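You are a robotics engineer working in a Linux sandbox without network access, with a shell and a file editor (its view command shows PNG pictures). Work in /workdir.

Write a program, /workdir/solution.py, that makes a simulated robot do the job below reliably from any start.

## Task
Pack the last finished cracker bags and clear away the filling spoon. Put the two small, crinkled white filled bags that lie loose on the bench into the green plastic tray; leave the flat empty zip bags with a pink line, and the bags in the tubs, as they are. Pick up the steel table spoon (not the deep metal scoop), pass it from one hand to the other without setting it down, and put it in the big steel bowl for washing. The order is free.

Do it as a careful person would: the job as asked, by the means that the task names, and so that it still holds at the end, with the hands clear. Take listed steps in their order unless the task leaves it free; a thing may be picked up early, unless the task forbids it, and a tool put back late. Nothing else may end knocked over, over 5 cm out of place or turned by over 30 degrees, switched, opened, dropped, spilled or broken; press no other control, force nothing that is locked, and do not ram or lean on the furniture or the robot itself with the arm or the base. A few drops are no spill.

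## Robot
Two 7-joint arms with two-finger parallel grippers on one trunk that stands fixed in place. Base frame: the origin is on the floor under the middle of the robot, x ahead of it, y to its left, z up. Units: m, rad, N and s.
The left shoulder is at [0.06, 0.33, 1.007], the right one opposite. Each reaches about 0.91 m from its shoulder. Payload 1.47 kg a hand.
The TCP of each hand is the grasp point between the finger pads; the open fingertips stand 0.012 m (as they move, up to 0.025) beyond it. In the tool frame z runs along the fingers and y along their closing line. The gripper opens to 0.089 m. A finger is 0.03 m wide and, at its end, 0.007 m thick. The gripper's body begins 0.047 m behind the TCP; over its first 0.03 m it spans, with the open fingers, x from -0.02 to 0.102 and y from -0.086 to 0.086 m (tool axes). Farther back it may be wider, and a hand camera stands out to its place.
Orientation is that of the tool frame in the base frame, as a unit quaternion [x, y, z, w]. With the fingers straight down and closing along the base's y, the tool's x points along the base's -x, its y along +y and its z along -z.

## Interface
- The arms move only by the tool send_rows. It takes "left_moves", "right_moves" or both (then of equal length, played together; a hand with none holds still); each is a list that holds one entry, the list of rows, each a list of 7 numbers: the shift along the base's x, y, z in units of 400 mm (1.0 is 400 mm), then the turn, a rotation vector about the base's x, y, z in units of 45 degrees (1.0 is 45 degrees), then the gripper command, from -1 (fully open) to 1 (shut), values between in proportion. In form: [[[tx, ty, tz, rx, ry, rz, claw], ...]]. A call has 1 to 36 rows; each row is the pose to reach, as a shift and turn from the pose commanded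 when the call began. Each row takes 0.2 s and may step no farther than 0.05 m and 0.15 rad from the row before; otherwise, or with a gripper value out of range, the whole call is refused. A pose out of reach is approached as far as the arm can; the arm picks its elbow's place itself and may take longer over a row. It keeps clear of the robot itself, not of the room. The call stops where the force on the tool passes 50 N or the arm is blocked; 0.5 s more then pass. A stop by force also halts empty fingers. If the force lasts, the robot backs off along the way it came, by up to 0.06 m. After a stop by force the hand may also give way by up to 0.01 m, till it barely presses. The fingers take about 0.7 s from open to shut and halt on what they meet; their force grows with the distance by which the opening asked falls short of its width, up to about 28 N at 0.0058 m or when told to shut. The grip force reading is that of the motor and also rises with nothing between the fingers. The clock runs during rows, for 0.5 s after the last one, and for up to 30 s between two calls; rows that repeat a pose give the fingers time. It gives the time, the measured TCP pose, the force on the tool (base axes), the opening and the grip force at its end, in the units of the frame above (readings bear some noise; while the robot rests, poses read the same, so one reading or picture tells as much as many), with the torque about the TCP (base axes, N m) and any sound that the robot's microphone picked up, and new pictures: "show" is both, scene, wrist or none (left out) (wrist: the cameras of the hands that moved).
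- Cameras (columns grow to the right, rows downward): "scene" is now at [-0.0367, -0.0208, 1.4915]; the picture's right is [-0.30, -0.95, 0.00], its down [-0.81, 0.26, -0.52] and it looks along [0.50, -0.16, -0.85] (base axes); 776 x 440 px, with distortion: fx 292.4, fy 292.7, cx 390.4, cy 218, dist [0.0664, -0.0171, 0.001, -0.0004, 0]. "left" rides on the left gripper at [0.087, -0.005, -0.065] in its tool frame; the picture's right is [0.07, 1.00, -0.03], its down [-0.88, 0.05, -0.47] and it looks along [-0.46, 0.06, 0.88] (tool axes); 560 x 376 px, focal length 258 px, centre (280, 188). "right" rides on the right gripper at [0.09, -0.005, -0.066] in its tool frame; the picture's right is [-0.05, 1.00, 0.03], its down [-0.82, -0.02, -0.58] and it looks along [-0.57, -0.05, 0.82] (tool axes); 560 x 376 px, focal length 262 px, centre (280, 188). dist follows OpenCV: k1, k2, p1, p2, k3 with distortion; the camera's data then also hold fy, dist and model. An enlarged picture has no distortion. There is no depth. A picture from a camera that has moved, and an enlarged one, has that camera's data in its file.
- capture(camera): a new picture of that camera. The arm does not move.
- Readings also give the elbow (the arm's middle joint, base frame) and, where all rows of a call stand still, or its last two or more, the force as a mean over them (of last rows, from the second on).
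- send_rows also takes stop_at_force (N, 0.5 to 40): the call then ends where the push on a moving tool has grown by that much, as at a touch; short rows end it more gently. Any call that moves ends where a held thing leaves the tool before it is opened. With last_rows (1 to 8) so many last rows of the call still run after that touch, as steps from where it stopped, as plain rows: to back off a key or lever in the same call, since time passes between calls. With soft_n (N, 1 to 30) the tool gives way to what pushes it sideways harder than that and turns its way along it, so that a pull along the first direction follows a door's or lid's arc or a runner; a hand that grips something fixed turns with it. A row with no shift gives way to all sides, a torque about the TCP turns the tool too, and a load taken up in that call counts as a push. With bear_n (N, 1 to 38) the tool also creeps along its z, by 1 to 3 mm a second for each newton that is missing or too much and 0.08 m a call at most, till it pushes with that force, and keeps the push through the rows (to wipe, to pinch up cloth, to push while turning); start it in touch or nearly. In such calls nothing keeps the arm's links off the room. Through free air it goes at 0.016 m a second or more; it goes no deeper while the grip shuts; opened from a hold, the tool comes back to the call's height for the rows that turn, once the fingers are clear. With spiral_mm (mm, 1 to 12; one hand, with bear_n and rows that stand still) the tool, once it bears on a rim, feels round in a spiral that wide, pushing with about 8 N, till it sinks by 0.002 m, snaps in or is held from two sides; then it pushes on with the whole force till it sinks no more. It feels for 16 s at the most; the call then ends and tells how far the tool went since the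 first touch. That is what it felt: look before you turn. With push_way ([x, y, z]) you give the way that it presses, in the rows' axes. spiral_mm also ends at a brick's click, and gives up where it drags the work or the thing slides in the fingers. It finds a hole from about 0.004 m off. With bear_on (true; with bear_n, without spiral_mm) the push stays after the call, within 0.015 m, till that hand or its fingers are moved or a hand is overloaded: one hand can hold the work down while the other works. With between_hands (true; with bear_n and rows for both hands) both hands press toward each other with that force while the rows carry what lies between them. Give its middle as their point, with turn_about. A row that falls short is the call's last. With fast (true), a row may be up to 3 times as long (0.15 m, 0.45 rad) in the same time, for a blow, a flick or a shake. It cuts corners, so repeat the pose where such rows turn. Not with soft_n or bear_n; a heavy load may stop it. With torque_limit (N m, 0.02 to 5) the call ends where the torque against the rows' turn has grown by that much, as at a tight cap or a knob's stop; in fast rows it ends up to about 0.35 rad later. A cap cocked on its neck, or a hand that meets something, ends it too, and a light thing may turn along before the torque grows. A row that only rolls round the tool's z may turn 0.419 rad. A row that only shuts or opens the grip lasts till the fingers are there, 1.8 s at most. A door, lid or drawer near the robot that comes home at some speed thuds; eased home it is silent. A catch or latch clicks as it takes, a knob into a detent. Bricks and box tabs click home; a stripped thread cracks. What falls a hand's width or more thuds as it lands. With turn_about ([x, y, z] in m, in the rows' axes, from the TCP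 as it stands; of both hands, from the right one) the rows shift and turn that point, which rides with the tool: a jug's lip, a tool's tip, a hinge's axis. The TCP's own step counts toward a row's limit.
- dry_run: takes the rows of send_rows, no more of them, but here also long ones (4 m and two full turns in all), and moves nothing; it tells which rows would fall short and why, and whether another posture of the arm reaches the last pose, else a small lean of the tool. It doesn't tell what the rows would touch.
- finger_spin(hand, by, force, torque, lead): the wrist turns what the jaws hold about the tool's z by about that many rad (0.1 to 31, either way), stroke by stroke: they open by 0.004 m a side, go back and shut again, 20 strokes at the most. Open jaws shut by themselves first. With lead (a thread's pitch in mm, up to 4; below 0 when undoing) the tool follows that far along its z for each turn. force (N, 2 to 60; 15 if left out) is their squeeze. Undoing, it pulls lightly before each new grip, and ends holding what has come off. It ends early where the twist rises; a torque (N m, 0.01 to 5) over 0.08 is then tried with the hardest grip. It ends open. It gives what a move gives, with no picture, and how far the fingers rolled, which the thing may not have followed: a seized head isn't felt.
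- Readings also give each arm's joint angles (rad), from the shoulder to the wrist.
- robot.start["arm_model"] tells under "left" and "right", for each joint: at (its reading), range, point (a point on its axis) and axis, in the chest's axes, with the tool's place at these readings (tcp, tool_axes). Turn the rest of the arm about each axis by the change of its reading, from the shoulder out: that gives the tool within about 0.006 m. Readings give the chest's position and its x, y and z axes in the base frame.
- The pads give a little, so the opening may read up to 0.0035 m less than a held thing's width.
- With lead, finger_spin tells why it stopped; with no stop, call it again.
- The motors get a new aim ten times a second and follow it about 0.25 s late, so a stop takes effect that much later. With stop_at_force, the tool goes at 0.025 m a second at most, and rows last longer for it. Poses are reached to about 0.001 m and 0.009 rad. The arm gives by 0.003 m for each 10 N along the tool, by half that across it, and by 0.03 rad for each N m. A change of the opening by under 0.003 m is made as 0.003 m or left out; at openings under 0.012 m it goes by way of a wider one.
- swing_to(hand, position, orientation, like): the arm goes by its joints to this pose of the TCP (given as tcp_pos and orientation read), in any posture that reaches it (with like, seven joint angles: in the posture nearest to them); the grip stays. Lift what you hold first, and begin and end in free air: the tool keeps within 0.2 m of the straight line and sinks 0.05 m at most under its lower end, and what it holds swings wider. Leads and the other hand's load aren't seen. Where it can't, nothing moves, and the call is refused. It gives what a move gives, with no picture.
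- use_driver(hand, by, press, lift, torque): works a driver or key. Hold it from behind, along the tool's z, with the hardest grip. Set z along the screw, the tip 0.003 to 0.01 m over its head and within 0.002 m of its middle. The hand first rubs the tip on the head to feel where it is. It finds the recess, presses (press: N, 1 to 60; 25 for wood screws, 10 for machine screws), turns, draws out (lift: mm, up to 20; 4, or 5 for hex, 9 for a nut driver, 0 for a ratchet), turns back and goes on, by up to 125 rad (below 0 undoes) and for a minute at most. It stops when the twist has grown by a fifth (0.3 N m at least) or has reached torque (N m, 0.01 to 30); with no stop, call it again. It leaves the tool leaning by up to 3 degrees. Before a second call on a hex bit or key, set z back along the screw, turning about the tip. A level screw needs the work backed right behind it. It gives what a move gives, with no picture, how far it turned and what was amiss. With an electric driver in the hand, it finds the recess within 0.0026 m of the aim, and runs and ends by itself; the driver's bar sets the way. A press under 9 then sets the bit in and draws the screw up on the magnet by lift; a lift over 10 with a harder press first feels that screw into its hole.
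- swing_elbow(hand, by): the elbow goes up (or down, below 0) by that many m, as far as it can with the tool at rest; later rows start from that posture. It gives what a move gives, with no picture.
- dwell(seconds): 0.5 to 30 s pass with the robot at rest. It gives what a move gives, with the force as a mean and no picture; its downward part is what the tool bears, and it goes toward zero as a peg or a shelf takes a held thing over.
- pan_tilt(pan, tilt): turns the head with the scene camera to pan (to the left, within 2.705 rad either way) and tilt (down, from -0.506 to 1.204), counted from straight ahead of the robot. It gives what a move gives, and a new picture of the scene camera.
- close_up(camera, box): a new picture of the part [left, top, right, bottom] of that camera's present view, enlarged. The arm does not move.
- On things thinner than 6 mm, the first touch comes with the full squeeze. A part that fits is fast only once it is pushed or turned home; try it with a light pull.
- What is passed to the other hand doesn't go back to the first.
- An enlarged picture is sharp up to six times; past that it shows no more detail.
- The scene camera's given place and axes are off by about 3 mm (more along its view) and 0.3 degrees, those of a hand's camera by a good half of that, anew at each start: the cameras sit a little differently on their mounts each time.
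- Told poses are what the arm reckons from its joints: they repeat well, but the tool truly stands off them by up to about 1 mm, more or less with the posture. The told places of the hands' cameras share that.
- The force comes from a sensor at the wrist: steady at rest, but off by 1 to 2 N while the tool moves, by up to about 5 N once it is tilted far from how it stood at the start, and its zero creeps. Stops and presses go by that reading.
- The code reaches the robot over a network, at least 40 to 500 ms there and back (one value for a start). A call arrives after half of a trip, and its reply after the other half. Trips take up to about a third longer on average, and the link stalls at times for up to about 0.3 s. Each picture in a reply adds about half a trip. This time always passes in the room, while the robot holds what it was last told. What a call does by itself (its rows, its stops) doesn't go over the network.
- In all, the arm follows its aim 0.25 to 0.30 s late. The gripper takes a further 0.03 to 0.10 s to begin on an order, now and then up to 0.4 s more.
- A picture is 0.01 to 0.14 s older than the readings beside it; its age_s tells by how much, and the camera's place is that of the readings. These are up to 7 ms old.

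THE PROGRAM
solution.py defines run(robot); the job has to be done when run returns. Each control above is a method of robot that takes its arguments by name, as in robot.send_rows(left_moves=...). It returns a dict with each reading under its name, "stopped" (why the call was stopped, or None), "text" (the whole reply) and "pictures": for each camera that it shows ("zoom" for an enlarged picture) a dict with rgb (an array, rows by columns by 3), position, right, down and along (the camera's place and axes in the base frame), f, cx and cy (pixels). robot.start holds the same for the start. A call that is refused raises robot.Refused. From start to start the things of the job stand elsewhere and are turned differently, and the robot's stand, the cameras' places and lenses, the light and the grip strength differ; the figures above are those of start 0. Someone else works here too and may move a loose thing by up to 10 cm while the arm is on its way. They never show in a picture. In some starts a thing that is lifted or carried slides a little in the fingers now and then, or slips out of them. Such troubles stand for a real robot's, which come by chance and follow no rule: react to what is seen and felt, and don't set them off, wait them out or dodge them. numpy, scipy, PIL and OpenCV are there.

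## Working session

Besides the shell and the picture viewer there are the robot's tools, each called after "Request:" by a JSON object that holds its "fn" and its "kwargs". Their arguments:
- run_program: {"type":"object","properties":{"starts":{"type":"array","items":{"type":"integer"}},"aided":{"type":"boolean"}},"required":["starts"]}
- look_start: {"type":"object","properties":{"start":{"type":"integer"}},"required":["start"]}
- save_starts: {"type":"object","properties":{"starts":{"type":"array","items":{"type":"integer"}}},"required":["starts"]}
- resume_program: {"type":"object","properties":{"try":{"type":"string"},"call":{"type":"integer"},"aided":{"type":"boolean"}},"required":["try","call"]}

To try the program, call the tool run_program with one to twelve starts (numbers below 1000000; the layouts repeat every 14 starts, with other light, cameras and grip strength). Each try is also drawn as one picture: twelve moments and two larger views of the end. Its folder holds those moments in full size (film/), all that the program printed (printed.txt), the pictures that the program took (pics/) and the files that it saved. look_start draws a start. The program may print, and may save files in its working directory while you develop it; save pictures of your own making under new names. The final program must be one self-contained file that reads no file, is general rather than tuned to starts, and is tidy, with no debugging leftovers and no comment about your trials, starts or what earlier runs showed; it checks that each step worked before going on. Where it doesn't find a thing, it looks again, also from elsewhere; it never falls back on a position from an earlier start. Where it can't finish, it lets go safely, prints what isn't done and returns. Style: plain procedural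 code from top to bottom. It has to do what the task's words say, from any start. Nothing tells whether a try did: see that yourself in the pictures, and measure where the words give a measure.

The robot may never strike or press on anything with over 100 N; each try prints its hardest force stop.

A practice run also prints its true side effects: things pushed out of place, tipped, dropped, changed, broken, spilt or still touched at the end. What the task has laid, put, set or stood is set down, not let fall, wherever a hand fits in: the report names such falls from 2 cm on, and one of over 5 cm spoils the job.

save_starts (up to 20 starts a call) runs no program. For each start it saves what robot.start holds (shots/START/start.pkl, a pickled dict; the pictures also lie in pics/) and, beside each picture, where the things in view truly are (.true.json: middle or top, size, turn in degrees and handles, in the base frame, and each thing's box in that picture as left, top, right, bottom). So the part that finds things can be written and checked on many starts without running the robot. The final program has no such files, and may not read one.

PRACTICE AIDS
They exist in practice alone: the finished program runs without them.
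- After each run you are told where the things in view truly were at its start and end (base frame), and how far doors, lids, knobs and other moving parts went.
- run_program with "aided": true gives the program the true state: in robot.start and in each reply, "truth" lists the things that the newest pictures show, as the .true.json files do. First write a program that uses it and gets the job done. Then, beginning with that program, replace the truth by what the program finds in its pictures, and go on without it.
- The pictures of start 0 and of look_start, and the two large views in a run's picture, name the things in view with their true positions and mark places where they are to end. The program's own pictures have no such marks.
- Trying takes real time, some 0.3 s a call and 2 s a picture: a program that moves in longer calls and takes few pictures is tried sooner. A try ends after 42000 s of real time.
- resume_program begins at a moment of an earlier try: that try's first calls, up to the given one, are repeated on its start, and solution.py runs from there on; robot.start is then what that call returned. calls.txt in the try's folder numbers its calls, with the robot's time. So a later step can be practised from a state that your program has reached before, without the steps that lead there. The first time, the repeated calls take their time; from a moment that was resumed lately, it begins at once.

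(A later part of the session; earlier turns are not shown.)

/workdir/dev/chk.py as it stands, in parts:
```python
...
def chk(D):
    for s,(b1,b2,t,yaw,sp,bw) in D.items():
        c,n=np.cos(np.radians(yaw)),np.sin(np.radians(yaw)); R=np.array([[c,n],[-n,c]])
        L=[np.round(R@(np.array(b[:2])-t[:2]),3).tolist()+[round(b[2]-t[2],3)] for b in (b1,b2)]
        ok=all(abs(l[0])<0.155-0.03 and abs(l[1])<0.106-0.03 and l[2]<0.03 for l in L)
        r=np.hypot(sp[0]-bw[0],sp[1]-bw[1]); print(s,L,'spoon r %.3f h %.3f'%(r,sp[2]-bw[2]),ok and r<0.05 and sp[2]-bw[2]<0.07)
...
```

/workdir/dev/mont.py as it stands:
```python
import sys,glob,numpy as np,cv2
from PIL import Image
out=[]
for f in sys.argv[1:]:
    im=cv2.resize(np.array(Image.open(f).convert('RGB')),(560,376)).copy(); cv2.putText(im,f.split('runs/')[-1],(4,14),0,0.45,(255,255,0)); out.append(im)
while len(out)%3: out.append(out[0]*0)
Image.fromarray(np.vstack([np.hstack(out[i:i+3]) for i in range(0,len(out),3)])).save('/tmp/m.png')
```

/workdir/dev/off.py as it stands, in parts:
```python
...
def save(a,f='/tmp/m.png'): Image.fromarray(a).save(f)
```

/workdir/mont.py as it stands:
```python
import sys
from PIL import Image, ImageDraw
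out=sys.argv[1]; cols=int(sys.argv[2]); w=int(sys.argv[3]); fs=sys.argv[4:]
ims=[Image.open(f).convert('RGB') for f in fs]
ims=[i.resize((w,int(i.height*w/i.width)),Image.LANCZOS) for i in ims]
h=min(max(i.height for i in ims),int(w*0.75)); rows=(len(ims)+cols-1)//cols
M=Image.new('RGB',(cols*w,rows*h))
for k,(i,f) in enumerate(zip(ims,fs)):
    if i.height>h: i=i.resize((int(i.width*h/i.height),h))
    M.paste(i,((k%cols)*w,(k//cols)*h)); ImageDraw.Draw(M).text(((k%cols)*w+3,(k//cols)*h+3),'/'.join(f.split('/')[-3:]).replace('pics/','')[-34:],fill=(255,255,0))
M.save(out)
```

```bash
cd /workdir/dev; python - <<'E'
from chk import chk
chk({280024:((0.55,0.334,0.742),(0.616,0.41,0.742),(0.581,0.376,0.733),-41,(0.453,0.976,0.779),(0.44,0.989,0.733)),
280025:((0.738,0.246,0.743),(0.675,0.174,0.742),(0.705,0.205,0.734),-39,(0.554,0.798,0.778),(0.552,0.808,0.734)),
280026:((0.775,-0.14,0.727),(0.773,-0.05,0.726),(0.862,-0.097,0.717),3,(0.337,0.22,0.762),(0.328,0.213,0.717)),
280027:((0.819,-0.36,0.726),(0.88,-0.29,0.726),(0.928,-0.373,0.717),142,(0.789,0.309,0.763),(0.799,0.297,0.717)),
280028:((0.797,-0.223,0.736),(0.836,-0.125,0.736),(0.894,-0.175,0.727),-1,(0.375,0.145,0.771),(0.394,0.164,0.727)),
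280029:((0.799,-0.455,0.729),(0.847,-0.381,0.729),(0.89,-0.469,0.72),-36,(0.716,0.232,0.765),(0.722,0.219,0.72)),
280030:((0.841,-0.218,0.727),(0.842,-0.121,0.727),(0.932,-0.165,0.718),0,(0.413,0.271,0.765),(0.404,0.254,0.718)),
280031:((0.875,-0.36,0.74),(0.874,-0.269,0.74),(0.933,-0.309,0.731),-177,(0.333,0.08,0.776),(0.347,0.083,0.731)),
280032:((0.85,-0.164,0.736),(0.827,-0.067,0.736),(0.911,-0.127,0.727),-5,(0.408,0.176,0.771),(0.393,0.199,0.727)),
280033:((0.806,-0.176,0.729),(0.836,-0.083,0.728),(0.893,-0.125,0.72),0,(0.375,0.222,0.766),(0.36,0.206,0.72)),
280038:((0.55,0.335,0.742),(0.615,0.412,0.742),(0.581,0.376,0.733),-41,(0.449,0.956,0.779),(0.435,0.98,0.733)),
280039:((0.676,0.166,0.743),(0.74,0.242,0.742),(0.705,0.205,0.734),-39,(0.558,0.79,0.779),(0.547,0.807,0.734))})
import glob,numpy as np,cv2
from PIL import Image
T=[]
for r in sorted(glob.glob('../runs/04[34]_*')):
    P=sorted(glob.glob(r+'/pics/*.png'))[-3:]
    ims=[cv2.resize(np.array(Image.open(p).convert('RGB')),(186,125),interpolation=cv2.INTER_AREA).copy() for p in P]
    for im,p in zip(ims,P): cv2.putText(im,r[-6:]+' '+p.split('_')[-1][:-4],(2,11),0,0.38,(255,255,0))
    T.append(np.hstack(ims+[np.full((125,6,3),255,np.uint8)]))
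Image.fromarray(np.vstack([np.hstack(T[i:i+3]) for i in range(0,24,3)])).save('/tmp/m1.png')
E
python mont.py $(ls ../runs/044_start280038/pics/*.png | tail -12 | head -3) $(ls ../runs/044_start280029/pics/*.png | tail -10 | head -3); cmp ../solution.py ../runs/044_start280039/solution.py && echo same
```

```text
280024 [[0.004, -0.052, 0.009], [0.004, 0.049, 0.009]] spoon r 0.018 h 0.046 True
280025 [[-0.0, 0.053, 0.009], [-0.004, -0.043, 0.008]] spoon r 0.010 h 0.044 True
280026 [[-0.089, -0.038, 0.01], [-0.086, 0.052, 0.009]] spoon r 0.011 h 0.045 True
280027 [[0.094, 0.057, 0.009], [0.089, -0.036, 0.009]] spoon r 0.016 h 0.046 True
280028 [[-0.096, -0.05, 0.009], [-0.059, 0.049, 0.009]] spoon r 0.027 h 0.044 True
280029 [[-0.082, -0.042, 0.009], [-0.087, 0.046, 0.009]] spoon r 0.014 h 0.045 True
280030 [[-0.091, -0.053, 0.009], [-0.09, 0.044, 0.009]] spoon r 0.019 h 0.047 True
280031 [[0.061, 0.048, 0.009], [0.057, -0.043, 0.009]] spoon r 0.014 h 0.045 True
280032 [[-0.058, -0.042, 0.009], [-0.089, 0.052, 0.009]] spoon r 0.027 h 0.044 True
280033 [[-0.087, -0.051, 0.009], [-0.057, 0.042, 0.008]] spoon r 0.022 h 0.046 True
280038 [[0.004, -0.051, 0.009], [0.002, 0.049, 0.009]] spoon r 0.028 h 0.046 True
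280039 [[0.002, -0.049, 0.009], [0.004, 0.051, 0.008]] spoon r 0.020 h 0.045 True
same
```

View /tmp/m.png

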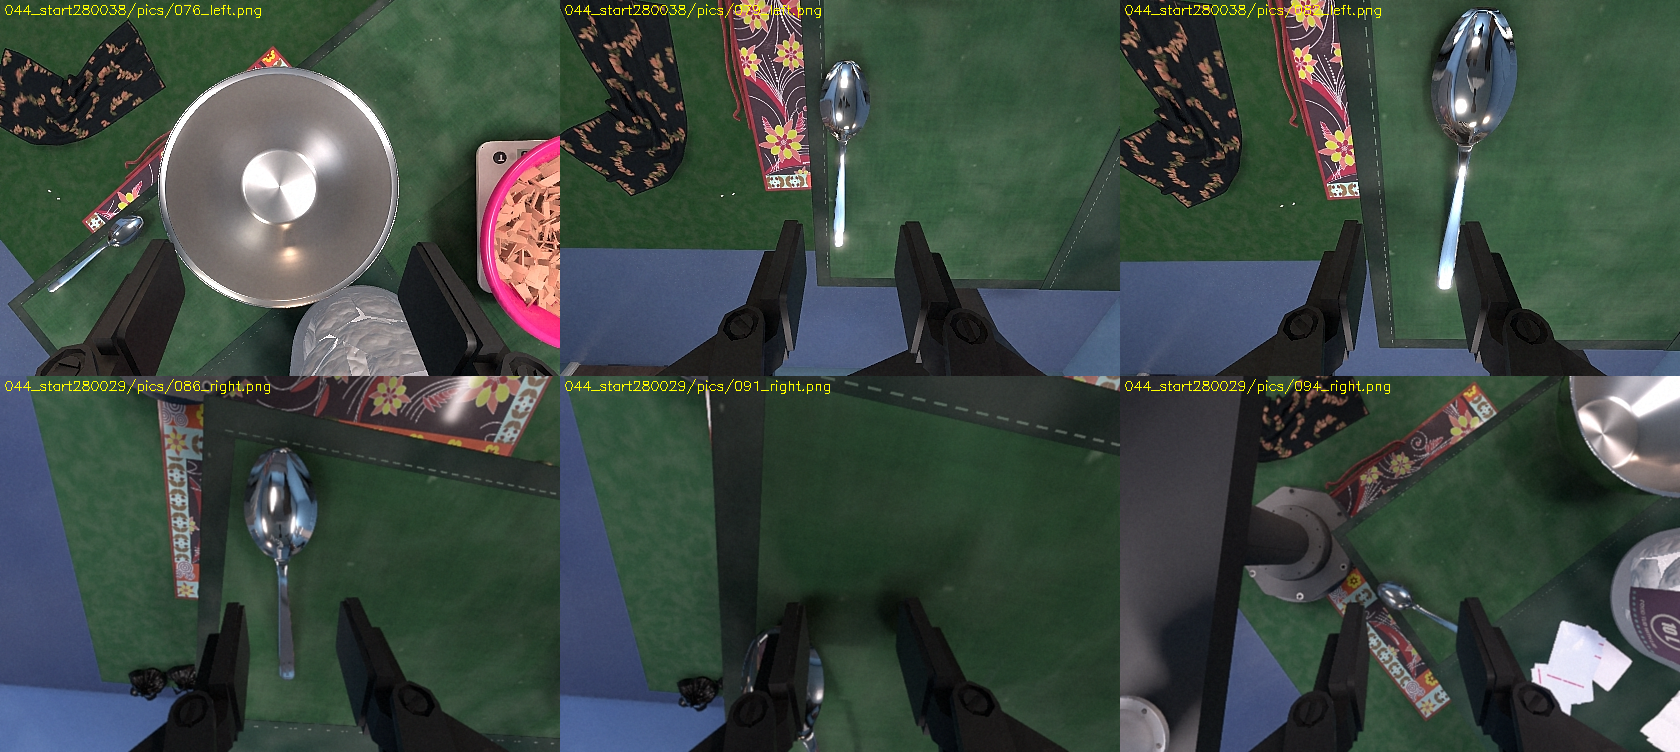

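View /tmp/m1.png

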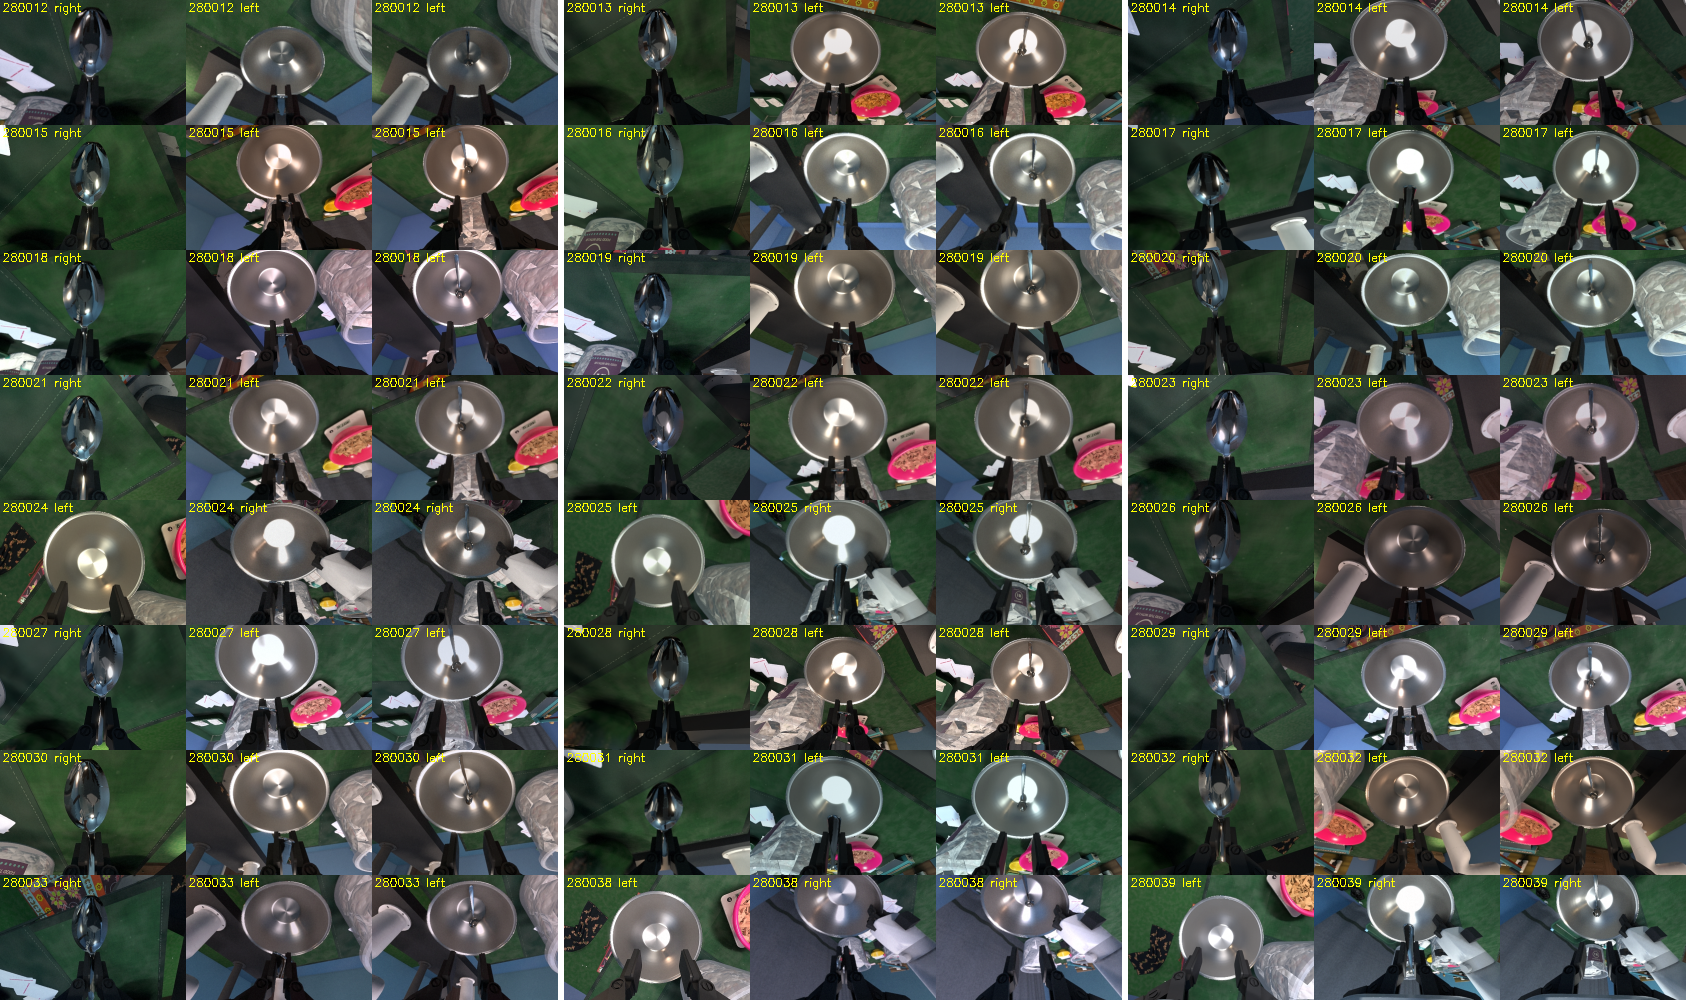

